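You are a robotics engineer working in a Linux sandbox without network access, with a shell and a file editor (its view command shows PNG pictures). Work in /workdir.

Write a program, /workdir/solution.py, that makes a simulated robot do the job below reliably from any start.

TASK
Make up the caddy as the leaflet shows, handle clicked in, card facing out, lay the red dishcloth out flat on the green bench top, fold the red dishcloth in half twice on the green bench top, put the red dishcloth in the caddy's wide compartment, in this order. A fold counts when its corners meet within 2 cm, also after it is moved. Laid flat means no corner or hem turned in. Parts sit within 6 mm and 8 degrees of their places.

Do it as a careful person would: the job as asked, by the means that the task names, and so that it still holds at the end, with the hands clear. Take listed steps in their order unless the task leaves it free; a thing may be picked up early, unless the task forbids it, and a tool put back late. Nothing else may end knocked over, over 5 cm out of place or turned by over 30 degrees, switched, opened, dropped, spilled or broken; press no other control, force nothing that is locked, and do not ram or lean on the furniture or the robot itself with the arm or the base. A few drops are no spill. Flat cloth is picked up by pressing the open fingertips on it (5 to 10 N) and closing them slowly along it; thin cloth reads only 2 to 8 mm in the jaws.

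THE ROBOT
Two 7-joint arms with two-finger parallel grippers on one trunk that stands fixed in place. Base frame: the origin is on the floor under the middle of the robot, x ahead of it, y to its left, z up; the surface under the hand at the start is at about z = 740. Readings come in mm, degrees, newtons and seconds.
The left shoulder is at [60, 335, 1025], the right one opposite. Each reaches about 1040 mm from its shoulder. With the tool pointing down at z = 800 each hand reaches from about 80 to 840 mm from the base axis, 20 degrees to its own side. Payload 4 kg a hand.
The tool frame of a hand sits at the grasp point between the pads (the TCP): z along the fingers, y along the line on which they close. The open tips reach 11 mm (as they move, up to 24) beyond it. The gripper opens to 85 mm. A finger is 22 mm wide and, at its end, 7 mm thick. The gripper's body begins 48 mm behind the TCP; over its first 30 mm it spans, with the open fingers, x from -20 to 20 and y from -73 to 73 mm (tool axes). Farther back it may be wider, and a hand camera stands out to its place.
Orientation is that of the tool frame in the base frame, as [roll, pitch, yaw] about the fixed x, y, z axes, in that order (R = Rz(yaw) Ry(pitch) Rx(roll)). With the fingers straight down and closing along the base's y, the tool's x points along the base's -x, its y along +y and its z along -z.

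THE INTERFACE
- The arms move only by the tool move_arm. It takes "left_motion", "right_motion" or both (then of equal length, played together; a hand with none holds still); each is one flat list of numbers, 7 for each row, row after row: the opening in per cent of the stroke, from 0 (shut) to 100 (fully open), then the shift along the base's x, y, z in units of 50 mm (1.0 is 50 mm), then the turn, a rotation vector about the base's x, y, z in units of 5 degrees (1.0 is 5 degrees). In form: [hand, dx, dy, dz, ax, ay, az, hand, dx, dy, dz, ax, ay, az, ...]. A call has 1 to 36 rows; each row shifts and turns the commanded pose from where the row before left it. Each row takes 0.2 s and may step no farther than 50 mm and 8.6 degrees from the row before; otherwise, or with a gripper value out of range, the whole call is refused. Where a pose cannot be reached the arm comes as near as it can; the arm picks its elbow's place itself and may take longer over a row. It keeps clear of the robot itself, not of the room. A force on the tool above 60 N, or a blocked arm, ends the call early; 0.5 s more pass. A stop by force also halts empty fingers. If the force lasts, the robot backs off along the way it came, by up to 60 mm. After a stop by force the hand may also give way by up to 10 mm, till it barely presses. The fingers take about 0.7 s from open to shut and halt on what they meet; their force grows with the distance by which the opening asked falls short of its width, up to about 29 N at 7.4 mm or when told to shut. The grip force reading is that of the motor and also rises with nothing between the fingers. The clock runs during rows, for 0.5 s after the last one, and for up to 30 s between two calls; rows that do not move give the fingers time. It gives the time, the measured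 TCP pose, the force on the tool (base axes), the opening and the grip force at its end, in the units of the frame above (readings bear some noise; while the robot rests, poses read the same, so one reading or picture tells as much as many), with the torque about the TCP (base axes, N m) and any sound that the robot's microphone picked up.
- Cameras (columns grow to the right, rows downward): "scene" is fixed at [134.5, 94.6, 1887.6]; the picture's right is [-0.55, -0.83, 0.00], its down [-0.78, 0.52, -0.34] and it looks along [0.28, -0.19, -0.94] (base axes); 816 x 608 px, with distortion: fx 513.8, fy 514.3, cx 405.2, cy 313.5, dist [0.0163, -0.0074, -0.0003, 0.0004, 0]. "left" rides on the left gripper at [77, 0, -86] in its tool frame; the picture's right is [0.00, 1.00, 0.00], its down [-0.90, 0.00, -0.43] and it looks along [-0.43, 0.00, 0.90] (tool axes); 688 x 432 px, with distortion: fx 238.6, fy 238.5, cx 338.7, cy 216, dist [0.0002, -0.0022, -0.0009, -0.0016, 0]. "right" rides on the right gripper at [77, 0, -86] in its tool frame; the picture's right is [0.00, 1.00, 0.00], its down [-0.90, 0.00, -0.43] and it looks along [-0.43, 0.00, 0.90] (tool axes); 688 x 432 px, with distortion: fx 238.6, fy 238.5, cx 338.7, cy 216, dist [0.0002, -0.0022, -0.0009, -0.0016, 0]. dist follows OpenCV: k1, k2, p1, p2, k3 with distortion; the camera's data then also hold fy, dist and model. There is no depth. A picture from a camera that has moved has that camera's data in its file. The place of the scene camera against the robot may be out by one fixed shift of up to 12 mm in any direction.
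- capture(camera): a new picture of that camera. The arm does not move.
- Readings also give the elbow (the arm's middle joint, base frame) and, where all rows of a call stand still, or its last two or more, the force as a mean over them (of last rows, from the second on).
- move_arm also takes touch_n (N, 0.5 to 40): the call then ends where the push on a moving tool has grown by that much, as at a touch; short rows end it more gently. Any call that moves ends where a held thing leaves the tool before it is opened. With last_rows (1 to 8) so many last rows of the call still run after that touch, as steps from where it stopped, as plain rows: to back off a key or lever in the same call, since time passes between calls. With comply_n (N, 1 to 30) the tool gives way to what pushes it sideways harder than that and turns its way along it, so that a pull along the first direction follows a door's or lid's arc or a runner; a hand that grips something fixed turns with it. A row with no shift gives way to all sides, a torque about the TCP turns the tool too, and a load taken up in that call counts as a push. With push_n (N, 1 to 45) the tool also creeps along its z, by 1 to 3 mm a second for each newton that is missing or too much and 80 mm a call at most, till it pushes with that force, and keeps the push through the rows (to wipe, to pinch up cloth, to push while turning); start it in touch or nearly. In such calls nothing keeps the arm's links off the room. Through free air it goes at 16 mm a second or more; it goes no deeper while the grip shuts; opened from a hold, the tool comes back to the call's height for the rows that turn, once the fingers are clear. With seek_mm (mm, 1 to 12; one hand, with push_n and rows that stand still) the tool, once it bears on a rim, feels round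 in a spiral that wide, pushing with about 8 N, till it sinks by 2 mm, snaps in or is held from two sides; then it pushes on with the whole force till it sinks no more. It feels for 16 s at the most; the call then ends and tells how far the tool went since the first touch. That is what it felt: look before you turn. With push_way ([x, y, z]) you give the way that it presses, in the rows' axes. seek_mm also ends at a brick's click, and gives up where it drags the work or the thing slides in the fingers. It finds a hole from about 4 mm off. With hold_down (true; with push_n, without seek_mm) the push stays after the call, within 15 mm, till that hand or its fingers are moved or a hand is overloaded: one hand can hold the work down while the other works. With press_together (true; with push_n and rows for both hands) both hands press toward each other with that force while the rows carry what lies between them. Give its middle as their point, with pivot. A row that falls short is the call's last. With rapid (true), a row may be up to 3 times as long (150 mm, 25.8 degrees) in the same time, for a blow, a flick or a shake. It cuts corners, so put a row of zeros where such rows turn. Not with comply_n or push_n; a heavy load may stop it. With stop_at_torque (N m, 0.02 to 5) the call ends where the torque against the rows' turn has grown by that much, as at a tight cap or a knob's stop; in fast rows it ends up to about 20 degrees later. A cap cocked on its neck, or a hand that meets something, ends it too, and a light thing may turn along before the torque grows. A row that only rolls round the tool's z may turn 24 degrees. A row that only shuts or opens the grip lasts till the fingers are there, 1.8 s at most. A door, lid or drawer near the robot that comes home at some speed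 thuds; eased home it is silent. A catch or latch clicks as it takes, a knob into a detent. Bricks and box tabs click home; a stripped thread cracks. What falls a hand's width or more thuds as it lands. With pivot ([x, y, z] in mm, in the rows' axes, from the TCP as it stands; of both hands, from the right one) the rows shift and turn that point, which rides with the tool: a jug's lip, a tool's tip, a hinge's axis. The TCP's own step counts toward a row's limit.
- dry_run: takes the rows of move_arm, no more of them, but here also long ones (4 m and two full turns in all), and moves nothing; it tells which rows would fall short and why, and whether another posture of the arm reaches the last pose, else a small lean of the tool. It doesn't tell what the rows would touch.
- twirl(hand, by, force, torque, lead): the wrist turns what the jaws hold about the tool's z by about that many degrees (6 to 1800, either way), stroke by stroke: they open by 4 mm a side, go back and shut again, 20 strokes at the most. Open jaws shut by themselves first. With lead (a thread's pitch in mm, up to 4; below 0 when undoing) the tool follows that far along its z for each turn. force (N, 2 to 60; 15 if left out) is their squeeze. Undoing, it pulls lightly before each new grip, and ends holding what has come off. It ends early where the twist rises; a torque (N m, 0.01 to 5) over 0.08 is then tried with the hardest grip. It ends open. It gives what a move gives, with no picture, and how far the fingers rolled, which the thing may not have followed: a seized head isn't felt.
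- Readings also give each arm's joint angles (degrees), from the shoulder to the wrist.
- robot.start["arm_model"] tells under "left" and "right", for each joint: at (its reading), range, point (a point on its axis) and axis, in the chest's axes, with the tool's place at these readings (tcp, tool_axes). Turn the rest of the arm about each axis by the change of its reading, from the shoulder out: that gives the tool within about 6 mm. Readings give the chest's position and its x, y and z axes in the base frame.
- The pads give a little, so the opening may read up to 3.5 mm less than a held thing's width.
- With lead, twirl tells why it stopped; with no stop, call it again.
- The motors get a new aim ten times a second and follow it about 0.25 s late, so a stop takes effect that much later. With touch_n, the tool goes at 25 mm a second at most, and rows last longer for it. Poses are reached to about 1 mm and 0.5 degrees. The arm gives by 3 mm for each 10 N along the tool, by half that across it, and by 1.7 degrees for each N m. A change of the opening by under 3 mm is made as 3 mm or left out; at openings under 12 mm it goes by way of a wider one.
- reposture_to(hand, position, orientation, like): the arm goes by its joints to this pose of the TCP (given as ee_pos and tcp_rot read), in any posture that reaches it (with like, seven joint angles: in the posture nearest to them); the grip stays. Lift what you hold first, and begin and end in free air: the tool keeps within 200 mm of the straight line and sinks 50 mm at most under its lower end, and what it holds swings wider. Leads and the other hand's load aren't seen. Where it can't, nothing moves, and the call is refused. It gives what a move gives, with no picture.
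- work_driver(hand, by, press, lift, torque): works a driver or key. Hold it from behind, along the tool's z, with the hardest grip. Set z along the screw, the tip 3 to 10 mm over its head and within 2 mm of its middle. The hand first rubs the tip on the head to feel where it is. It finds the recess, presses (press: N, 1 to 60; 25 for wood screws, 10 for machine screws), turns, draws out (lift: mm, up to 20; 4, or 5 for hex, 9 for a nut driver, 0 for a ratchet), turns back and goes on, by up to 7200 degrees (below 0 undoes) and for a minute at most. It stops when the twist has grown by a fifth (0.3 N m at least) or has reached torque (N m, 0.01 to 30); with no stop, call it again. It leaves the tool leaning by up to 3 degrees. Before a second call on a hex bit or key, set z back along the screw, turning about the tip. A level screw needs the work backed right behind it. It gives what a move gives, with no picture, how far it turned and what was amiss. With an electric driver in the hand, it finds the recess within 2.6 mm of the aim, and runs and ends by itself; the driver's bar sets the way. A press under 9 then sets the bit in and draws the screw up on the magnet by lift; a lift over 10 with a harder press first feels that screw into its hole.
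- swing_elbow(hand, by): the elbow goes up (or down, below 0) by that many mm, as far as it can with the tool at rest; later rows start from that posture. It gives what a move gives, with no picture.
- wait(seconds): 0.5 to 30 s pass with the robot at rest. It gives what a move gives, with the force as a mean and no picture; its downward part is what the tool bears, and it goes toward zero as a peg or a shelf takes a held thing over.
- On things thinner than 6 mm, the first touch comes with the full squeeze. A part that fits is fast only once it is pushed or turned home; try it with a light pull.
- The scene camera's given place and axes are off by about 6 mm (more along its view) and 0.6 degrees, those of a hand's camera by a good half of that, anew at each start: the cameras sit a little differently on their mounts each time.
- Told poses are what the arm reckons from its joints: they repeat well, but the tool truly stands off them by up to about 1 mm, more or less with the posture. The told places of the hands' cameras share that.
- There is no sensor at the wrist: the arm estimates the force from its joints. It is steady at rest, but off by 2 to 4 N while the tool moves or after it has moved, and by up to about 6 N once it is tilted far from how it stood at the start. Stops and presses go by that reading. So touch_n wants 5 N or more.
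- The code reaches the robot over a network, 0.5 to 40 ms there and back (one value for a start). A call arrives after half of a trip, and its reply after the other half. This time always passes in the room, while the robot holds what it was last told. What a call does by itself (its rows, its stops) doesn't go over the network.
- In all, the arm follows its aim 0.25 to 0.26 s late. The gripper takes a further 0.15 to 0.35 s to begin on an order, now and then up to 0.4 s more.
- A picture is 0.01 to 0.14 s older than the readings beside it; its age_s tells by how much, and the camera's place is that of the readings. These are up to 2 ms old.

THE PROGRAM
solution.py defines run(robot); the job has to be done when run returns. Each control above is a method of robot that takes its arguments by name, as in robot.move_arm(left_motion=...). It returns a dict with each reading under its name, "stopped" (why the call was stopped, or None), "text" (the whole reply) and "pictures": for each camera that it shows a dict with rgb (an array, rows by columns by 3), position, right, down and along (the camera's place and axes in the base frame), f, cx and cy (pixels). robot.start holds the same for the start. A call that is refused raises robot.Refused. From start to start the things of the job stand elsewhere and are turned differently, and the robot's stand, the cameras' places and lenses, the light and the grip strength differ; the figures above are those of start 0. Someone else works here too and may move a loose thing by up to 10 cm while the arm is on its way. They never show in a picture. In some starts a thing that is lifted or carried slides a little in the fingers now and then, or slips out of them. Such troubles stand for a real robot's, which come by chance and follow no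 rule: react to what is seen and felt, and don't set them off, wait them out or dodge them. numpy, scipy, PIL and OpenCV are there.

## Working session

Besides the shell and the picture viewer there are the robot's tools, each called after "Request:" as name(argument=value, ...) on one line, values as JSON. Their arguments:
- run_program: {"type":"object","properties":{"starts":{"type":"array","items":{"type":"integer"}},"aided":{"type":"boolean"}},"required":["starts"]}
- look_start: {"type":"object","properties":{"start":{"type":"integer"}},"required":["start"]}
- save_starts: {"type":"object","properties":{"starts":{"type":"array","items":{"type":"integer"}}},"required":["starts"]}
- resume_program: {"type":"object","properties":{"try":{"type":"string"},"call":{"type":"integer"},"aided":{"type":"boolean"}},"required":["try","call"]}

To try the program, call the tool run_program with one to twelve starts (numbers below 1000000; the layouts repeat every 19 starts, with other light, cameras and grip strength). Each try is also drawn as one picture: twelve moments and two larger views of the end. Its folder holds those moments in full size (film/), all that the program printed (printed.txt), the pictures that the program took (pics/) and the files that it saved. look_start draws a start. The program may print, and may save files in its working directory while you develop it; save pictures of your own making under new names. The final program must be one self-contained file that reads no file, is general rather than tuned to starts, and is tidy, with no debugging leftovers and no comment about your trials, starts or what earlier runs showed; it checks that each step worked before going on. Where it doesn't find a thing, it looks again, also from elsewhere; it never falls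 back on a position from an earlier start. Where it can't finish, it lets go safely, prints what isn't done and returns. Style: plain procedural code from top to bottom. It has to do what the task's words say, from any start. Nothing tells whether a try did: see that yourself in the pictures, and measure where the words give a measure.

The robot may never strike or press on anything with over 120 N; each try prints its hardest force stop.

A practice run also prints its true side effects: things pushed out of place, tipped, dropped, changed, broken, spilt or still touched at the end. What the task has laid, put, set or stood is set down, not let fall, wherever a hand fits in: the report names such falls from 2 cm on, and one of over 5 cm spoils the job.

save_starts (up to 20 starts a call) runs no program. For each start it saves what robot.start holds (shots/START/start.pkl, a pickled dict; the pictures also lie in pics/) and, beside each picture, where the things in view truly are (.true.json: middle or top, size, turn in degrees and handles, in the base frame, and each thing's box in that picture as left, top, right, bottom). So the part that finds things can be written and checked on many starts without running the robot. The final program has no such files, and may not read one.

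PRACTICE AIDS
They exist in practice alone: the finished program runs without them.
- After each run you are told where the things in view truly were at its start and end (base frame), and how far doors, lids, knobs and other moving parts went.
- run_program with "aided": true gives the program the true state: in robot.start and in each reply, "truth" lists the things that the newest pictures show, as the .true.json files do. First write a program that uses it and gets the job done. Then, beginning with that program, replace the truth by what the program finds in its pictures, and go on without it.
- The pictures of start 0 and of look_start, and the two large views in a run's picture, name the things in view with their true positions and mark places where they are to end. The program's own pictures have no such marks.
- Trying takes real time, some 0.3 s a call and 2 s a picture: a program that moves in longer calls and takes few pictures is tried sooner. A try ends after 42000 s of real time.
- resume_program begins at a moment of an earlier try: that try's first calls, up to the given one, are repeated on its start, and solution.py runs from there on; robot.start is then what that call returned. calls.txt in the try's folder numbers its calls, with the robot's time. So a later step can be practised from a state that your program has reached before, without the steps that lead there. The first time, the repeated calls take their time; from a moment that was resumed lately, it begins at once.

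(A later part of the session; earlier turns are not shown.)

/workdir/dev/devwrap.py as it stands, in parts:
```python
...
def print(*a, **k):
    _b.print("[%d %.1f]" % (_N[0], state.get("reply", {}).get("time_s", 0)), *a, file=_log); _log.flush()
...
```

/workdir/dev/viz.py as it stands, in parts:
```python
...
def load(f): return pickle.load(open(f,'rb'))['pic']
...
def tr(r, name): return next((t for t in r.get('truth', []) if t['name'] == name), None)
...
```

```bash
cd /workdir; cat src/f_see_cloth.py src/g_cloth.py
```

```text
# ---------------------------------------------------------------- seeing the cloth

def disc(radius):
    return cv2.getStructuringElement(cv2.MORPH_ELLIPSE, (2 * radius + 1, 2 * radius + 1))


def cloth_colours(picture):
    """Each pixel's redness against the bench, and whether it belongs to the cloth."""
    rgb = cv2.GaussianBlur(picture["rgb"].astype(np.float32), (0, 0), 0.7) + 4
    redness = np.log(rgb[..., 0] / rgb[..., 1])
    blueness = np.log(rgb[..., 2] / rgb[..., 1])
    bench = (redness < -0.03) & (redness > -0.4) & (rgb[..., 1] > 60)
    bench_red, bench_blue = (np.median(c[bench]) if bench.any() else 0.0 for c in (redness, blueness))
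    redness, blueness = redness - bench_red, blueness - bench_blue
    red = (redness > 0.6) & (blueness > -0.2 * redness + 0.02) & (rgb[..., 0] > 50)
    red = cv2.morphologyEx(red.astype(np.uint8), cv2.MORPH_OPEN, disc(1))
    pale = (redness > 0.18) & (blueness > -0.06 - 0.3 * redness) & (rgb[..., 0] > 60)
    mask = (red > 0) | (pale & (cv2.dilate(red, disc(14)) > 0))
    return redness, mask.astype(np.float32)


def see_cloth(picture, middle, z=BENCH_Z + 2, half=320):
    """The cloth from above: its outline, its whole red checks and those of its own corners that lie clear."""
    redness, mask = (plan_view(picture, image, middle, half, z) for image in cloth_colours(picture))
    mask = cv2.morphologyEx((mask > 0.5).astype(np.uint8), cv2.MORPH_CLOSE, disc(6))
    found = cv2.findContours(cv2.morphologyEx(mask, cv2.MORPH_OPEN, disc(1)), cv2.RETR_EXTERNAL, cv2.CHAIN_APPROX_NONE)[0]
    if not found or max(map(cv2.contourArea, found)) < 2500:
        return None
    contour = max(found, key=cv2.contourArea)
    mask = cv2.fillPoly(np.zeros_like(mask), [contour], 1)
    origin = np.asarray(middle[:2], float) - half
    cloth = {"outline": contour[::-1, 0] + origin, "mask": mask, "redness": redness, "origin": origin,
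             "area": float(mask.sum()), "middle": np.argwhere(mask).mean(0)[::-1] + origin}
    red = (redness > np.mean(np.percentile(redness[mask > 0], [15, 70]))) & (mask > 0)
    red = cv2.morphologyEx(red.astype(np.uint8), cv2.MORPH_OPEN, disc(2))
    quads = [quad_of(c[:, 0] + origin) for c in cv2.findContours(red, cv2.RETR_EXTERNAL, cv2.CHAIN_APPROX_NONE)[0]]
    cloth["checks"] = [quad for quad in quads if quad is not None]
    cloth["corners"] = [corner for quad in cloth["checks"] for corner in own_corners(cloth, quad)]
    return cloth


def fit_line(points):
    middle = points.mean(0)
    return middle, np.linalg.svd(points - middle, full_matrices=False)[2][0]


def crossing(line, other_line):
    (a, way_a), (b, way_b) = line, other_line
    return a + way_a * np.linalg.lstsq(np.stack([way_a, -way_b], 1), b - a, rcond=None)[0][0]


def quad_of(points):
    """The four corners of a red patch, anticlockwise, if it is a whole check."""
    middle, size, turn = cv2.minAreaRect(points.astype(np.float32))
    if min(size) < 0.7 * CHECK or max(size) > 1.35 * CHECK:
        return None
    bearing = np.degrees(np.arctan2(*(points - middle).T[::-1]))
    lines = [fit_line(points[np.abs(wrap(bearing - turn - 90 * k)) < 33]) for k in range(4)]
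    quad = np.array([crossing(lines[k - 1], lines[k]) for k in range(4)])
    stray = [abs(cv2.pointPolygonTest(quad.astype(np.float32), tuple(p), True)) for p in points[::4]]
    return quad if np.mean(stray) < 1.3 else None


def read_at(cloth, name, points):
    """The values of one of the cloth's maps at places on the bench."""
    at = np.clip(np.round(points - cloth["origin"]).astype(int), 0, len(cloth[name]) - 1)
    return cloth[name][at[..., 1], at[..., 0]]


def own_corners(cloth, quad):
    """The corners of a check at which the cloth ends on two sides, just as the weave's pattern does."""
    beyond = np.arange(0.5, 24)
    ends = []
    for k in range(4):
        a, b = quad[k - 1], quad[k]
        outward = unit(a + b - quad[k - 2] - quad[k - 3])
        cover = read_at(cloth, "mask", np.linspace(a, b, 12)[1:-1, None] + beyond[:, None] * outward)
        ends.append(min(((cover != (beyond < hem + 1)).sum(1).mean(), hem) for hem in (1.0, STRIPE)))
    corners = []
    for k in range(4):
        (miss_a, hem_a), (miss_b, hem_b) = ends[k], ends[(k + 1) % 4]
        edges = [quad[k - 1] - quad[k], quad[(k + 1) % 4] - quad[k]]
        ways = [unit(edge) for edge in edges]
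        flaw = miss_a + miss_b + 12 * abs(ways[0] @ ways[1]) + sum(abs(np.linalg.norm(e) - CHECK) for e in edges) / 2
        if max(miss_a, miss_b) < 5:
            corners.append({"tip": quad[k] - hem_b * ways[0] - hem_a * ways[1], "ways": ways, "flaw": flaw,
                            "inward": unit(ways[0] + ways[1]), "pale": [hem_a == STRIPE, hem_b == STRIPE]})
    return corners


def rectangle_of(cloth, towards):
    """The rectangle round the cloth: its middle, its axis nearest to a way, its length along and across that."""
    middle, size, turn = cv2.minAreaRect(cloth["outline"].astype(np.float32))
    quarters = int(round(wrap(angle_of(towards) - turn) / 90))
    return np.array(middle), heading(turn + 90 * quarters), np.roll(size, quarters)


def section(cloth, point, way):
    """The cloth along a line: the distances from the point at which it lies, and its redness there."""
    ticks = np.arange(-220, 221)
    band = point + ticks[:, None, None] * way + np.arange(-7, 8)[:, None] * left_of(way)
    inside = np.flatnonzero(read_at(cloth, "mask", band).mean(1) > 0.5)
    if len(inside) < 60:
        raise Trouble("the dishcloth does not lie as expected")
    span = slice(inside[0], inside[-1] + 1)
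    return ticks[span], read_at(cloth, "redness", band).mean(1)[span]


def half_way(cloth, point, way):
    """The weave's middle on a line across the cloth; it borders the fourth stripe from the pale hem."""
    ticks, redness = section(cloth, point, way)
    sign = 1 if redness[3:9].mean() < redness[-9:-3].mean() else -1
    near = np.abs(ticks - ticks.mean() - sign * STRIPE / 2) < 22
    paleness = np.clip((redness[near].max() + redness[near].min()) / 2 - redness[near], 0, None)
    return point + way * (np.average(ticks[near], weights=paleness) - sign * STRIPE / 2)


def fold_line(cloth, way):
    """The two ends, right and left, of the line on which the cloth folds in half along a way."""
    middle, way, size = rectangle_of(cloth, way)
    right, left = (half_way(cloth, middle + side * (size[1] / 2 - 28) * left_of(way), way) for side in (-1, 1))
    ticks, _ = section(cloth, (right + left) / 2, unit(left - right))
    return [(right + left) / 2 + end * unit(left - right) for end in (ticks[0] + 1, ticks[-1] - 1)]


# ---------------------------------------------------------------- handling the cloth

def slide_fingers(hands, opening, drift=None, **options):
    """Opens or shuts the fingers slowly; the hands drift by a level step or sway in their places."""
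    count = max(1, int(abs(state["opening"][hands[0]] - opening) / 4))
    plan = {}
    for hand in hands:
        sway = 1.5 * tool_axes(here(hand))[:2, 1]
        steps = [sway * (-1) ** i if drift is None else np.asarray(drift) / count for i in range(count)]
        plan[hand] = [row(hand, here(hand), shifted(here(hand), step), w)
                      for step, w in zip(steps, np.linspace(state["opening"][hand], opening, count + 1)[1:])]
        plan[hand] += [row(hand, here(hand), here(hand), opening)] * 2
        set_opening(hand, opening)
        state["holds"].pop(hand, None)
    play(plan, **options)


def pinch(spots, opening=42.0, press=7.0, drift=None):
    """Presses the open fingertips on the cloth at the given poses and closes them along it."""
    for hand in spots:
        set_opening(hand, opening)
    move_both({h: [at_height(p, np.clip(here(h)[2], 830, 900)), at_height(p, BENCH_Z + TIP + 22)]
               for h, p in spots.items()})
    move_both({h: [at_height(p, BENCH_Z + TIP + 4)] for h, p in spots.items()}, speed=25, touch_n=10)
    play({h: [row(h, here(h), here(h))] * 3 for h in spots}, push_n=press)
    slide_fingers(list(spots), 0, drift, push_n=press)
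    print("pinch", [(h, here(h)[:3], width(h), force(h)) for h in spots])
    move_both({h: [shifted(here(h), dz=25)] for h in spots}, speed=60)
    print("lifted", [(h, width(h)) for h in spots])
    held = [hand for hand in spots if width(hand) > 0.3]
    state["holds"].update({hand: 0.2 for hand in held})
    return len(held) == len(spots)


def sweep(grips, way, path, speed=130.0):
    """Moves hands in formation through (advance along a way, height, backward lean) from their poses."""
    legs = {h: [within_reach(h, pose(p[:2] + advance * way, z, p[3], p[4:] - lean * way)) for advance, z, lean in path]
            for h, p in grips.items()}
    move_both(legs, speed=speed)


def spread(hands, way, opening=50.0, drag=15.0):
    """Undoes pinches on the bench: the rear fingers hold the cloth while the front ones draw the ridge flat."""
    play({h: [row(h, here(h), here(h))] * 7 for h in hands}, push_n=8)
    print("down", [(h, here(h)[:3], width(h), force(h)) for h in hands])
    slide_fingers(hands, opening, way * opening / 2, push_n=9)
    print("spread", [(h, here(h)[:3], width(h), force(h)) for h in hands])
    if drag:
        move_both({h: [shifted(here(h), way * drag)] for h in hands}, speed=30, push_n=6)
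    move_both({h: [shifted(here(h), dz=70)] for h in hands}, speed=150)
```

```bash
cd /workdir; cat dev/e16.py; cat dev/build.py dev/devwrap.py dev/common.py; cat dev/v2.py
```

```text
NAMES = {"insert": "white caddy insert", "handle": "teal caddy handle", "brush": "pot brush", "tub": "scouring powder tub", "bottle": "dish gel bottle", "card": "combo price card", "pad": "green scouring pad"}
PARTS = {
 "insert": dict(home=(-108.2, 0), tips=(29, 0, 33), turn=180, lean=15, width=50, rim=36),
 "handle": dict(home=(-58.4, 0), tips=(0, 0, 104), turn=270, lean=0, width=6, rim=36),
 "brush": dict(home=(-114.2, 64), tips=(0, 0, 60), turn=180, lean=0, width=30, rim=30),
 "tub": dict(home=(-114.2, 0), tips=(0, 0, 72), turn=180, lean=0, width=47, rim=30),
 "bottle": dict(home=(-114.2, -64), tips=(0, 0, 109), turn=180, lean=0, width=25, rim=30),
 "card": dict(home=(50, -108.5), tips=(0, 0, 40), turn=180, lean=0, width=1, rim=36),
 "pad": dict(home=(50, 120), tips=(0, 0, 36), turn=180, lean=0, width=20, rim=36)}
def on(place, xy): return place[:2] + xy[0] * heading(place[2]) + xy[1] * heading(place[2] + 90)
def tplace(name):
    t = T(name); return np.array([*t["centre"][:2], t["yaw"]], float)
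def tcaddy():
    p = tplace("teal caddy"); p[:2] = on(p, (0, -11.3)); return p
def above(hand, xy, z, yaw): return within_reach(hand, pose(np.asarray(xy[:2]) + 77 * heading(yaw), z, yaw))
def hold_pose(part, place, foot, lean):
    yaw = place[2] + part["turn"]; xy = on(place, part["tips"]); yaw = nearest_yaw("left", xy, yaw, 360, easy_yaw("left", xy))
    p = pose(xy, foot + part["tips"][2], yaw, -lean * heading(yaw)); p[:3] -= TIP * tool_axes(p)[:, 2]; return p
def slide_caddy(places, point, z, opening):
    h = "right"
    path = [p for a, b in zip(places, places[1:]) for p in np.linspace(a, b, 2 + int(abs(b[2] - a[2]) / 10))[1:]]
    off = min(range(-630, 631, 180), key=lambda o: max(abs(p[2] + o - easy_yaw(h, on(p, point))) for p in [places[0]] + path))
    g = pose(on(places[0], point), z, places[0][2] + off); set_opening(h, opening)
    move(h, at_height(g, 960), at_height(g, 812)); take(h); move(h, g, touch_n=10); grip(h, 0); print("caddy grip", width(h), force(h))
    for p in places[1:]:
        pass
    k = 0
    for part in np.array_split(np.array(path), min(4, len(path))):
        move(h, *[pose(on(p, point), z + 2, p[2] + off) for p in part], speed=120, turn=30)
        take(h); print("   slide", part[-1], tcaddy(), width(h), force(h), state["reply"][h + "_moment"])
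    grip(h, opening); move(h, at_height(here(h), 960))
def dev_main(robot):
    dev_init(robot)
    for h in HANDS: ready_arm(h)
    move_both({"left": [pose([400, 300], 1080, 180)], "right": [pose([430, -230], 1080, 180)]})
    take("left"); take("right"); take("scene")
    b = np.array(T("green bench top")["top"]); front = b[0] - 395
    c = tcaddy(); print("caddy", c)
    for dy in (0, 90):
        move("right", above("right", c[:2] + 50 * heading(180 + dy), 1000, 180 + dy)); take("right")
    edge = np.array(T("red dishcloth")["corners"])[:, 1].min()
    goal = np.array([front + 145, edge - 25 - 155, c[2] + wrap(-90 - c[2])])
    mid = np.array([front + 155, min(c[1], edge - 215), c[2]])
    slide_caddy([c, np.array([c[0], mid[1], c[2]]), mid, np.array([*mid[:2], goal[2]]), goal], (-58.4, 0), 780, 40)
    move("right", pose([420, -560], 1020, 150))
    for yaw, z in ((0, 960), (90, 960), (180, 960), (250, 960), (130, 900), (130, 1040)):
        move("left", above("left", goal[:2] + 40 * heading(yaw), z, yaw)); take("left")
    caddy = tcaddy(); print("caddy", caddy)
    for name, part in PARTS.items():
        print("=====", name)
        goal = np.append(on(caddy, part["home"]), caddy[2])
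        lean = next((a for a in range(part["lean"], 40) if stretch_of("left", at_height(hold_pose(part, goal, 744, a), 958)) < 700), 30)
        place = tplace(NAMES[name]); g = hold_pose(part, place, 746, lean)
        set_opening("left", 85)
        move("left", at_height(here("left"), 958), above("left", place[:2] + (70 * heading(place[2] + 90) if name == "card" else 0), 940, g[3])); take("left")
        place = tplace(NAMES[name]); g = hold_pose(part, place, 746, lean); print(place, "lean", lean)
        set_opening("left", min(85, part["width"] + 22))
        move("left", at_height(g, 940), shifted(g, dz=35)); take("left")
        move("left", g, touch_n=8); print("down", here("left") - g, force("left"))
        grip("left", 0, 85); print("grip", width("left"), force("left")); take("left")
        move("left", shifted(g, dz=35), speed=60); move("left", at_height(g, 958)); print("lifted", width("left"), force("left")); take("left")
        p = hold_pose(part, goal, 744, lean)
        move("left", at_height(p, 958), shifted(p, dz=part["rim"] + 25)); take("left"); print("hover", width("left"), force("left"), [T(NAMES[name])[k] for k in ("centre", "yaw", "tilt", "foot_top_z")], goal)
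        caddy = tcaddy(); goal = np.append(on(caddy, part["home"]), caddy[2])
        if name in ("brush", "tub", "bottle"): goal[:2] = on(tplace(NAMES["insert"]), (-6, part["home"][1]))
        p = hold_pose(part, goal, 744, lean)
        move("left", shifted(p, dz=part["rim"] + 6))
        r = move("left", shifted(p, dz=-2), speed=15, touch_n=6); print("in", here("left") - p, force("left"), "snap" in r["text"])
        if here("left")[2] - p[2] > 20:
            r = play({"left": [row("left", p, p)] * 10}, push_n=8, seek_mm=5, push_way=[0, 0, -1]); print("seek", here("left") - p, force("left"), r["text"][-200:])
            r = move("left", at_height(here("left"), p[2] - 2), speed=15, touch_n=6); print("in", here("left") - p, force("left"))
        if name == "handle":
            for n in (12, 22, 32):
                if "snap" in r["text"]: break
                r = move("left", shifted(here("left"), dz=-10), speed=10, touch_n=n); print("push", n, here("left") - p, force("left"), "snap" in r["text"])
        if name in ("insert", "tub"):
            q = shifted(p, dz=3); move("left", q, speed=30, touch_n=30)
            for d in ((7, 0), (-7, 0), (0, 7), (0, -7)):
                move("left", shifted(q, np.array(d) * (1 if name == "insert" else .7)), speed=15, touch_n=30); take("left"); c = tcaddy(); t = T(NAMES[name]); w = T("caddy's wide compartment")["top"]
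                print("probe", d, np.array(t["centre"][:2]) - w[:2], t["tilt"], t["yaw"], c[2], force("left"))
            move("left", shifted(q, (-2, -2)), shifted(q, (-2, -2), -3), speed=15, touch_n=30)
        take("left")
        grip("left", part["width"] + 14); move("left", shifted(here("left"), dz=30), speed=80); move("left", at_height(here("left"), 958)); take("left")
        print("placed", [T(NAMES[name])[k] for k in ("centre", "yaw", "tilt", "foot_top_z")], goal, tcaddy())
    set_opening("left", 85); move("left", above("left", caddy[:2] - 40 * heading(0), 1000, 180)); take("left"); take("scene")
    move("left", rest_pose("left"))
    c = tcaddy(); c[2] = wrap(c[2]); goal = np.array([front + 165, max(b[1] - 600 + 135, -450), 0])
    mid = np.array([front + 155, min(c[1] - 40, goal[1] + 70), c[2]])
    slide_caddy([c, mid, np.array([*mid[:2], 0]), goal], (50, 121), 768, 85)
    move("right", above("right", goal[:2] - 40 * heading(0), 1000, 180)); take("right"); print("end", tcaddy(), goal)
import sys, glob
src = ''.join(open(f).read() for f in sorted(glob.glob('/workdir/src/*.py')))
if len(sys.argv) > 1:
    src = src.replace('def run(robot):', 'def real_run(robot):') + open('/workdir/dev/devwrap.py').read() + open('/workdir/dev/common.py').read() + ''.join(open(a).read() for a in sys.argv[1:])
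compile(src, 'solution.py', 'exec')
open('/workdir/solution.py', 'w').write(src)


# ======== dev ========
import time as _time, pickle as _pickle, builtins as _b, sys as _sys
np.set_printoptions(precision=1, suppress=True, linewidth=220)
_log = open("log.txt", "w")
def print(*a, **k):
    _b.print("[%d %.1f]" % (_N[0], state.get("reply", {}).get("time_s", 0)), *a, file=_log); _log.flush()
_N = [0]; _REC = []
class _Proxy:
    def __init__(s, r): s.r = r; s.start = r.start; s.Refused = r.Refused; s.truth = {t["name"]: t for t in r.start.get("truth", [])}
    def __getattr__(s, name):
        f = getattr(s.r, name)
        def call(**kw):
            out = f(**kw); _N[0] += 1
            for t in out.get("truth", []) or []: s.truth[t["name"]] = t
            rec = {k: v for k, v in out.items() if k not in ("pictures",)}
            rec.update(call=name, n=_N[0], kw=kw, wall=_time.time(), who=[fr.f_code.co_name for fr in _frames()])
            if name == "capture":
                p = dict(out["pictures"][kw["camera"]]); cv2.imwrite("p%03d.png" % _N[0], np.ascontiguousarray(p.pop("rgb")[:, :, ::-1])); rec["pic"] = p
            with open("rec.pkl", "ab") as fh: _pickle.dump(rec, fh)
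            if out.get("stopped") and "as was asked" not in out["stopped"]: print("STOP", out["stopped"][:110])
            return out
        return call
def _frames():
    f = _sys._getframe(2); o = []
    while f and len(o) < 7: o.append(f); f = f.f_back
    return o
def T(name): return state["robot"].truth.get(name)
def TC():
    c = T("red dishcloth")
    if c:
        oc = np.array(c["own_corners"]); print("   cloth", oc.astype(int).tolist(), "sides", np.linalg.norm(oc - np.roll(oc, -1, 0), axis=1).round(), "open", c["lies_open"], "top", c["top_z"])
def dev_init(robot):
    state.update(robot=robot, holds={}, mount={c: np.zeros(6) for c in ('left', 'right', 'scene')}, opening={h: (robot.start[h + "_width"] if robot.start[h + "_grasp_force"] < 8 else 0) for h in HANDS}); note(robot.start)
def run(robot):
    import traceback
    try: dev_main(_Proxy(robot))
    except Exception: print(traceback.format_exc()); _b.print("EXC", traceback.format_exc()[-300:])
def park_caddy():
    b = np.array(T("green bench top")["top"]); C = T("teal caddy"); a = C["yaw"]
    g = np.array(C["centre"][:2]) - 58.4 * heading(a) - 12 * heading(a + 90)
    h = "right"; to = b[:2] + [-220, -440 - 58]
    opts = [(y, y + wrap(90 - a)) for y in [a + 90 + 180 * k for k in range(-4, 5)]]
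    y0, y1 = min(opts, key=lambda o: max(abs(o[0] - easy_yaw(h, g)), abs(o[1] - easy_yaw(h, to))))
    set_opening(h, 40)
    move(h, pose(g, 900, y0), pose(g, 780, y0)); grip(h, 0)
    move(h, pose(g, 800, y0), pose(to, 800, y1), pose(to, 781, y1), speed=150)
    grip(h, 40); move(h, pose(to, 950, y1), rest_pose(h))
def OC():
    take("scene"); c = T("red dishcloth"); return np.array(c["own_corners"])
def overview(xy):
    set_opening("left", 85)
    move_both({"right": [rest_pose("right")], "left": [pose(np.array(xy[:2]) + [0, 20], 1030, 180)]})
    take("left"); TC(); return np.array(T("red dishcloth")["own_corners"])[:, :2]
def pinch_edge(l, r, into, inset=30, opening=42, press=7):
    """diagonal pinch of two corners; returns drift directions"""
    e = unit(l - r); n = np.array([-e[1], e[0]]); n *= np.sign(n @ into)
    inward = {"left": unit(n - e), "right": unit(n + e)}; tips = {"left": l, "right": r}
    spots = {h: pose(tips[h] + inset * inward[h], 0, nearest_yaw(h, tips[h], angle_of(inward[h]), near=easy_yaw(h, tips[h]))) for h in HANDS}
    ok = pinch(spots, opening, press, {"left": -e * opening * .35, "right": e * opening * .35})
    return ok, angle_of(e)
def ends(oc, far):
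    c = oc[np.argsort(oc[:, 0])[2:] if far else np.argsort(oc[:, 0])[:2]]
    r, l = c[np.argsort(c[:, 1])]; return l, r
def take_edge(oc, far):
    for inset in (30, 36):
        ok, a = pinch_edge(*ends(oc, far), np.array([-1. if far else 1., 0]), inset)
        if ok: return a
        state["holds"].clear(); move_both({h: [shifted(here(h), dz=-23)] for h in HANDS})
        let_go(HANDS, 42, {"left": (0, 15), "right": (0, -15)}, push_n=3); oc = overview(oc.mean(0))
    raise Trouble("no edge")
def pair(mid, z, a, span, yaws, lean=0):
    """poses of both hands; a = direction from right hand to left hand"""
    e = heading(a)
    return {h: pose(np.array(mid) + SIDE_OF[h] * e * span / 2, z, yaws[h] + a, -SIDE_OF[h] * e * lean) for h in HANDS}
def go(*legs, **k): return move_both({h: [l[h] for l in legs] for h in HANDS}, **k)
def corners3(): return np.array(T("red dishcloth")["own_corners"])
import sys,time; sys.path.insert(0,'/workdir')
from dev.viz import *
L=lib(); np.set_printoptions(precision=2,suppress=True,linewidth=200)
NAMES = {"insert": "white caddy insert", "handle": "teal caddy handle", "brush": "pot brush", "tub": "scouring powder tub", "bottle": "dish gel bottle", "card": "combo price card", "pad": "green scouring pad"}
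def tp(r,n): t=tr(r,NAMES[n]); return np.array([*t['centre'][:2],t['yaw']],float)
def tc(r):
    w=tr(r,"caddy's wide compartment"); c=tr(r,'teal caddy'); p=np.array([*c['centre'][:2],c['yaw']],float); a=L.on(p,(0,-11.5))
    if w: a=(a+L.on(np.array([*w['top'][:2],c['yaw']]),(-50,0)))/2
    return np.array([*a,p[2]])
def err(a,b): d=a-b; d[2]=L.wrap(d[2]); return d
MOUNT={}
if __name__=='__main__':
  for run in ['runs/021_start3','runs/021_start12']+sorted(glob.glob('runs/022*')):
    S=shots(run); R=recs(run); print('##',run)
    t=time.time(); r=S[1]; c=L.search(pic(r),'caddy',740,np.array([450,-230,0.]),220,180); f=L.fit([pic(r)],'caddy',740,c); print('survey',err(c,tc(r)),err(f[0],tc(r)),'%.2f'%f[1],'%.1fs'%(time.time()-t))
    cal=[r for r in S if 24<r['n']<=37 and r['kw']['camera']=='left']; c=tc(cal[0])
    for sub in ([0,1,2,3,4,5],):
        f=L.fit([pic(cal[i]) for i in sub],'caddy',740,c+[2,-2,.5],True); print('cal',err(f[0],c),'%.2f'%f[1],f[2])
        if 1: m=f[2]
    MOUNT[run]=m
    r=S[0]; c=L.search(L.remounted(pic(r),m),'insert',746,np.array([450,380,0.]),200,30); print('survey insert',err(c,tp(r,'insert')))
    V=[b for a,b in zip(R,R[1:]) if 'pic' in b and b['n']>37 and 'left_motion' in a['kw'] and abs(a['left_ee_pos'][2]-940)<3 and a['left_ee_pos'][1]>200 and a['left_width']>80]
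    for n,r in zip(NAMES,V):
        p=L.remounted(pic(r),m); t=tp(r,n); rnd=n in L.HOLES
        c=L.search(p,n,746,t+[9,-12,0 if rnd else 4],110,0 if rnd else 15); f=L.fit([p],n,746,c); print('  ',n,err(c,t),err(f[0],t),'%.2f'%f[1])
    hov=[int(l.split()[0][1:]) for l in open(run+'/log.txt') if '] hover' in l]
    for r in S:
        if r['n'] in hov: t=tc(r); f=L.fit([L.remounted(pic(r),m)],'caddy',740,t+[1,-1,.3]); print('     hover',r['n'],err(f[0],t),'%.2f'%f[1],end='')
    print()
  pickle.dump(MOUNT,open('dev/mounts.pkl','wb'))
```

View /workdir/start0/pics/000_scene.png

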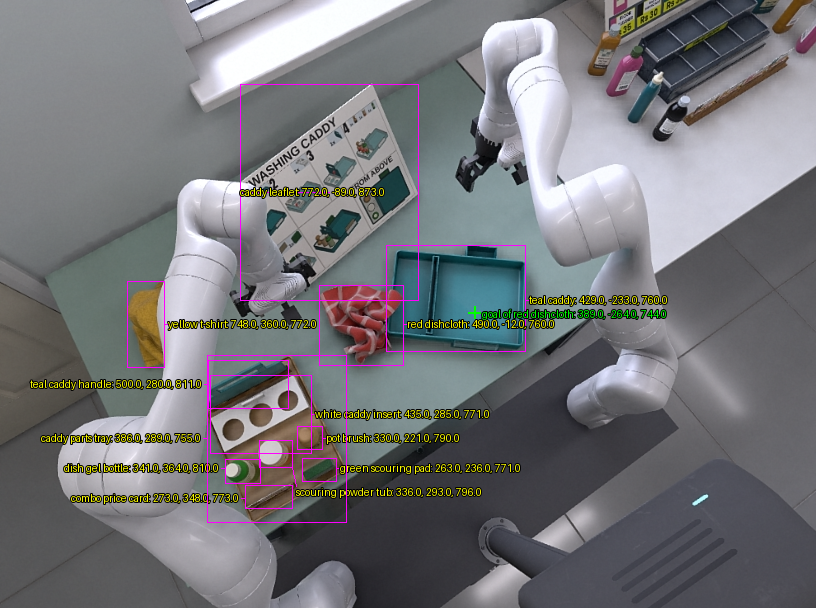

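```bash
cd /workdir; cat dev/viz.py dev/mock.py; python - <<'E'
import json,numpy as np,glob,pickle
np.set_printoptions(precision=0,suppress=True,linewidth=220)
for s in range(19):
    T={}
    for f in glob.glob(f'shots/{s}/pics/*.true.json'):
        d=json.load(open(f))
        d=d if isinstance(d,list) else d.get('things',d)
        for t in d: T[t['name']]=t
    b=T['green bench top']['top']; c=T['teal caddy']; cl=np.array(T['red dishcloth']['corners']); tr=T['caddy parts tray']; lf=T['caddy leaflet']
    print(s,'front',b[0]-395,'by',b[1],'caddy',np.array(c['centre'][:2]),round(c['yaw']),'heap',cl[:,0].min().round(),cl[:,0].max().round(),cl[:,1].min().round(),cl[:,1].max().round(),'tray',np.array(tr['centre'][:2]),round(tr['yaw']),'leaf',np.array(lf['centre']),round(lf['yaw']),'shirt',np.array(T['yellow t-shirt']['centre'][:2]) if 'yellow t-shirt' in T else None)
E
```

```text
import cv2, numpy as np, pickle, glob
def load(f): return pickle.load(open(f,'rb'))['pic']
def bgr(p): return np.ascontiguousarray(p['rgb'][:,:,::-1])
def sheet(ims, cols, out='pics/a.png', s=1.0):
    ims=[cv2.resize(i,None,fx=s,fy=s,interpolation=cv2.INTER_AREA if s<1 else cv2.INTER_CUBIC) if s!=1 else i for i in ims]
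    H=max(i.shape[0] for i in ims); W=max(i.shape[1] for i in ims)
    rows=(len(ims)+cols-1)//cols
    o=np.zeros((rows*H,cols*W,3),np.uint8)
    for k,i in enumerate(ims): o[k//cols*H:k//cols*H+i.shape[0],k%cols*W:k%cols*W+i.shape[1]]=i
    cv2.imwrite(out,o)
def project(p, P):
    d = np.asarray(P, float) - p['position']
    z = d @ p['along']; x = d @ p['right'] / z; y = d @ p['down'] / z
    k1, k2, p1, p2, k3 = p['dist']; r2 = x*x + y*y; g = 1 + k1*r2 + k2*r2*r2
    return np.stack([p['cx'] + p['f']*(x*g + 2*p1*x*y + p2*(r2 + 2*x*x)), p['cy'] + p['fy']*(y*g + p1*(r2 + 2*y*y) + 2*p2*x*y)], -1)
def ortho(p, c, half, z=741, res=1.0, yaw=0):
    """x up, y left"""
    t = np.arange(half, -half, -res); X, Y = np.meshgrid(t, t, indexing='ij')
    a = np.radians(yaw); X, Y = X*np.cos(a) - Y*np.sin(a), X*np.sin(a) + Y*np.cos(a)
    uv = project(p, np.stack([X + c[0], Y + c[1], np.full_like(X, z)], -1)).astype(np.float32)
    return cv2.remap(bgr(p), uv[..., 0], uv[..., 1], cv2.INTER_CUBIC)
def recs(run):
    o = []
    with open(run + '/rec.pkl', 'rb') as f:
        while True:
            try: r = pickle.load(f)
            except EOFError: break
            if 'pic' in r: r['file'] = run + '/p%03d.png' % r['n']
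            o.append(r)
    return o
def pic(r):
    p = dict(r['pic']); p['rgb'] = np.ascontiguousarray(cv2.imread(r['file'])[:, :, ::-1]); p['position']=np.array(p['position'],float); p['axes']=np.stack([p[k] for k in ('right','down','along')],1); return p
def shots(run): return [r for r in recs(run) if 'pic' in r]
def tr(r, name): return next((t for t in r.get('truth', []) if t['name'] == name), None)
def label(im, s): cv2.putText(im, s, (4, 18), 0, .6, (0, 0, 0), 3); cv2.putText(im, s, (4, 18), 0, .6, (0, 255, 255), 1); return im
def lib():
    g = {}; exec(''.join(open(f).read() for f in sorted(glob.glob('/workdir/src/*.py'))), g)
    import types; m = types.ModuleType('m'); m.__dict__.update(g); return m
def planar(p, O, A, B, ra, rb, res=0.25, grid=10):
    """image on the plane O + a A + b B; a to the right, b up"""
    a = np.arange(ra[0], ra[1], res); b = np.arange(rb[1], rb[0], -res); X, Y = np.meshgrid(a, b)
    uv = project(p, np.asarray(O) + X[..., None]*np.asarray(A) + Y[..., None]*np.asarray(B)).astype(np.float32)
    im = cv2.remap(bgr(p), uv[..., 0], uv[..., 1], cv2.INTER_CUBIC)
    if grid:
        for v in range(int(np.ceil(ra[0]/grid))*grid, int(ra[1]), grid):
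            x = int((v-ra[0])/res); cv2.line(im, (x, 0), (x, 6), (0, 0, 255), 1)
            if v % (2*grid) == 0: cv2.putText(im, str(v), (x-10, 18), 0, .38, (0, 0, 255), 1)
            for w in range(int(np.ceil(rb[0]/grid))*grid, int(rb[1]), grid):
                y = int((rb[1]-w)/res); im[min(y, im.shape[0]-1), min(x, im.shape[1]-1)] = (0, 0, 255); 
                cv2.circle(im, (x, y), 1, (0, 0, 255), -1) if v % (2*grid) == 0 and w % (2*grid) == 0 else None
        for w in range(int(np.ceil(rb[0]/grid))*grid, int(rb[1]), grid):
            y = int((rb[1]-w)/res); cv2.line(im, (0, y), (6, y), (0, 0, 255), 1)
            if w % (2*grid) == 0: cv2.putText(im, str(w), (8, y+4), 0, .38, (0, 0, 255), 1)
    return im
def axes2(yaw):
    a = np.radians(yaw); return np.array([np.cos(a), np.sin(a), 0]), np.array([-np.sin(a), np.cos(a), 0])
"""kinematic mock: python dev/mock.py START"""
import sys, os, pickle, json, runpy, numpy as np, cv2
sys.path.insert(0, '/workdir')
from scipy.spatial.transform import Rotation as Rot
from dev.viz import project
class Refused(Exception): pass
class Mock:
    Refused = Refused
    def __init__(s, i):
        s.start = pickle.load(open(f'/workdir/shots/{i}/start.pkl', 'rb'))
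        T = {}
        for c in ['scene', 'left', 'right']:
            for t in json.load(open(f'/workdir/shots/{i}/pics/000_{c}.true.json'))['things']: T[t['name']] = t
        s.T = T; s.start['truth'] = list(T.values()); s.t = 0
        s.p = {h: np.array(s.start[h + '_ee_pos']) for h in ('left', 'right')}
        s.R = {h: Rot.from_euler('xyz', s.start[h + '_tcp_rot'], degrees=True).as_matrix() for h in s.p}
        s.w = {h: 85. for h in s.p}; s.yaw = {h: 0. if s.start[h + '_joint angles'][6] * (1 if h == 'left' else -1) > 0 else 360. for h in s.p}
    def reply(s, stopped=None):
        r = dict(stopped=stopped, text='', time_s=s.t, pictures={}, truth=s.start['truth'])
        for h in s.p:
            sh = np.array([60, 335 if h == 'left' else -335, 1025]); d = s.p[h] - sh
            j7 = np.degrees(np.arctan2(d[1], d[0])) + 180 - s.yaw[h]
            r.update({h + '_ee_pos': list(s.p[h]), h + '_tcp_rot': list(Rot.from_matrix(s.R[h]).as_euler('xyz', degrees=True)), h + '_wrist_force': [0, 0, 0], h + '_mean force': [0, 0, 0], h + '_moment': [0, 0, 0], h + '_width': max(s.w[h], 2.5), h + '_grasp_force': 0, h + '_joint angles': [0] * 6 + [j7 * (1 if h == 'left' else -1)]})
        return r
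    def move_arm(s, left_motion=None, right_motion=None, **kw):
        for h, m in (('left', left_motion), ('right', right_motion)):
            if m is None: continue
            m = np.array(m).reshape(-1, 7); k = 3 if kw.get('rapid') else 1
            assert 1 <= len(m) <= 36
            for r in m:
                if not (np.linalg.norm(r[1:4]) <= k + 1e-6 and np.linalg.norm(r[4:]) * 5 <= 8.6 * k and 0 <= r[0] <= 100): raise Refused(str(r))
                s.p[h] = s.p[h] + r[1:4] * 50; s.R[h] = Rot.from_rotvec(r[4:] * 5, degrees=True).as_matrix() @ s.R[h]; s.w[h] = r[0] * .85; s.yaw[h] += r[6] * 5
                if kw.get('touch_n') and s.p[h][2] < 765: s.p[h][2] = 765
            sh = np.array([60, 335 if h == 'left' else -335, 1025]); d = s.p[h] - sh
            st = np.linalg.norm(d - 310 * s.R[h][:, 2]); j7 = np.degrees(np.arctan2(d[1], d[0])) + 180 - s.yaw[h]
            if st > 715 or abs(j7) > 165: print('  WARN', h, s.p[h].round(), 'stretch %.0f j7 %.0f' % (st, j7))
        s.t += len(left_motion or right_motion) / 7 * .2 + .5
        return s.reply()
    def reposture_to(s, hand, position, orientation, like=None):
        s.p[hand] = np.array(position); s.R[hand] = Rot.from_euler("xyz", orientation, degrees=True).as_matrix(); s.yaw[hand] = 180.; return s.reply()
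    def wait(s, seconds): s.t += seconds; return s.reply()
    def capture(s, camera):
        p = dict(s.start['pictures'][camera])
        if camera != 'scene':
            R = s.R[camera]; p.update(position=s.p[camera] + R @ [77, 0, -86], right=R @ [0, 1, 0], down=R @ [-.903, 0, -.43], along=R @ [-.43, 0, .903])
            im = np.zeros((432, 688, 3), np.uint8); im[:] = (130, 160, 150)
            c = np.array(s.T['red dishcloth']['centre']); c[2] = 741
            q = c + np.array([[125, 125, 0], [125, -125, 0], [-125, -125, 0], [-125, 125, 0]]) @ Rot.from_euler('z', 10, degrees=True).as_matrix()
            cv2.fillPoly(im, [project(p, q).astype(np.int32)], (200, 70, 70)); p['rgb'] = im
        return dict(stopped=None, text='', pictures={camera: p}, truth=s.start['truth'])
if __name__ == '__main__':
    os.makedirs('/tmp/mock', exist_ok=True); os.chdir('/tmp/mock'); os.system('rm -f *')
    m = Mock(int(sys.argv[1])); runpy.run_path('/workdir/solution.py')['run'](m)
    print('sim time', m.t); os.system('tail -%s log.txt | cut -c1-200' % (sys.argv[2] if len(sys.argv) > 2 else 12))
0 front 225.0 by -35.0 caddy [ 429. -233.] -129 heap 402.0 607.0 -99.0 45.0 tray [386. 289.] -94 leaf [772. -89. 873.] -80 shirt [748. 360.]
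1 front 225.0 by -35.0 caddy [ 415. -329.] -100 heap 371.0 599.0 -2.0 102.0 tray [380. 270.] -90 leaf [739. -46. 873.] -105 shirt NoneTraceback (most recent call last):
  File "<stdin>", line 9, in <module>
KeyError: 'caddy leaflet'
```

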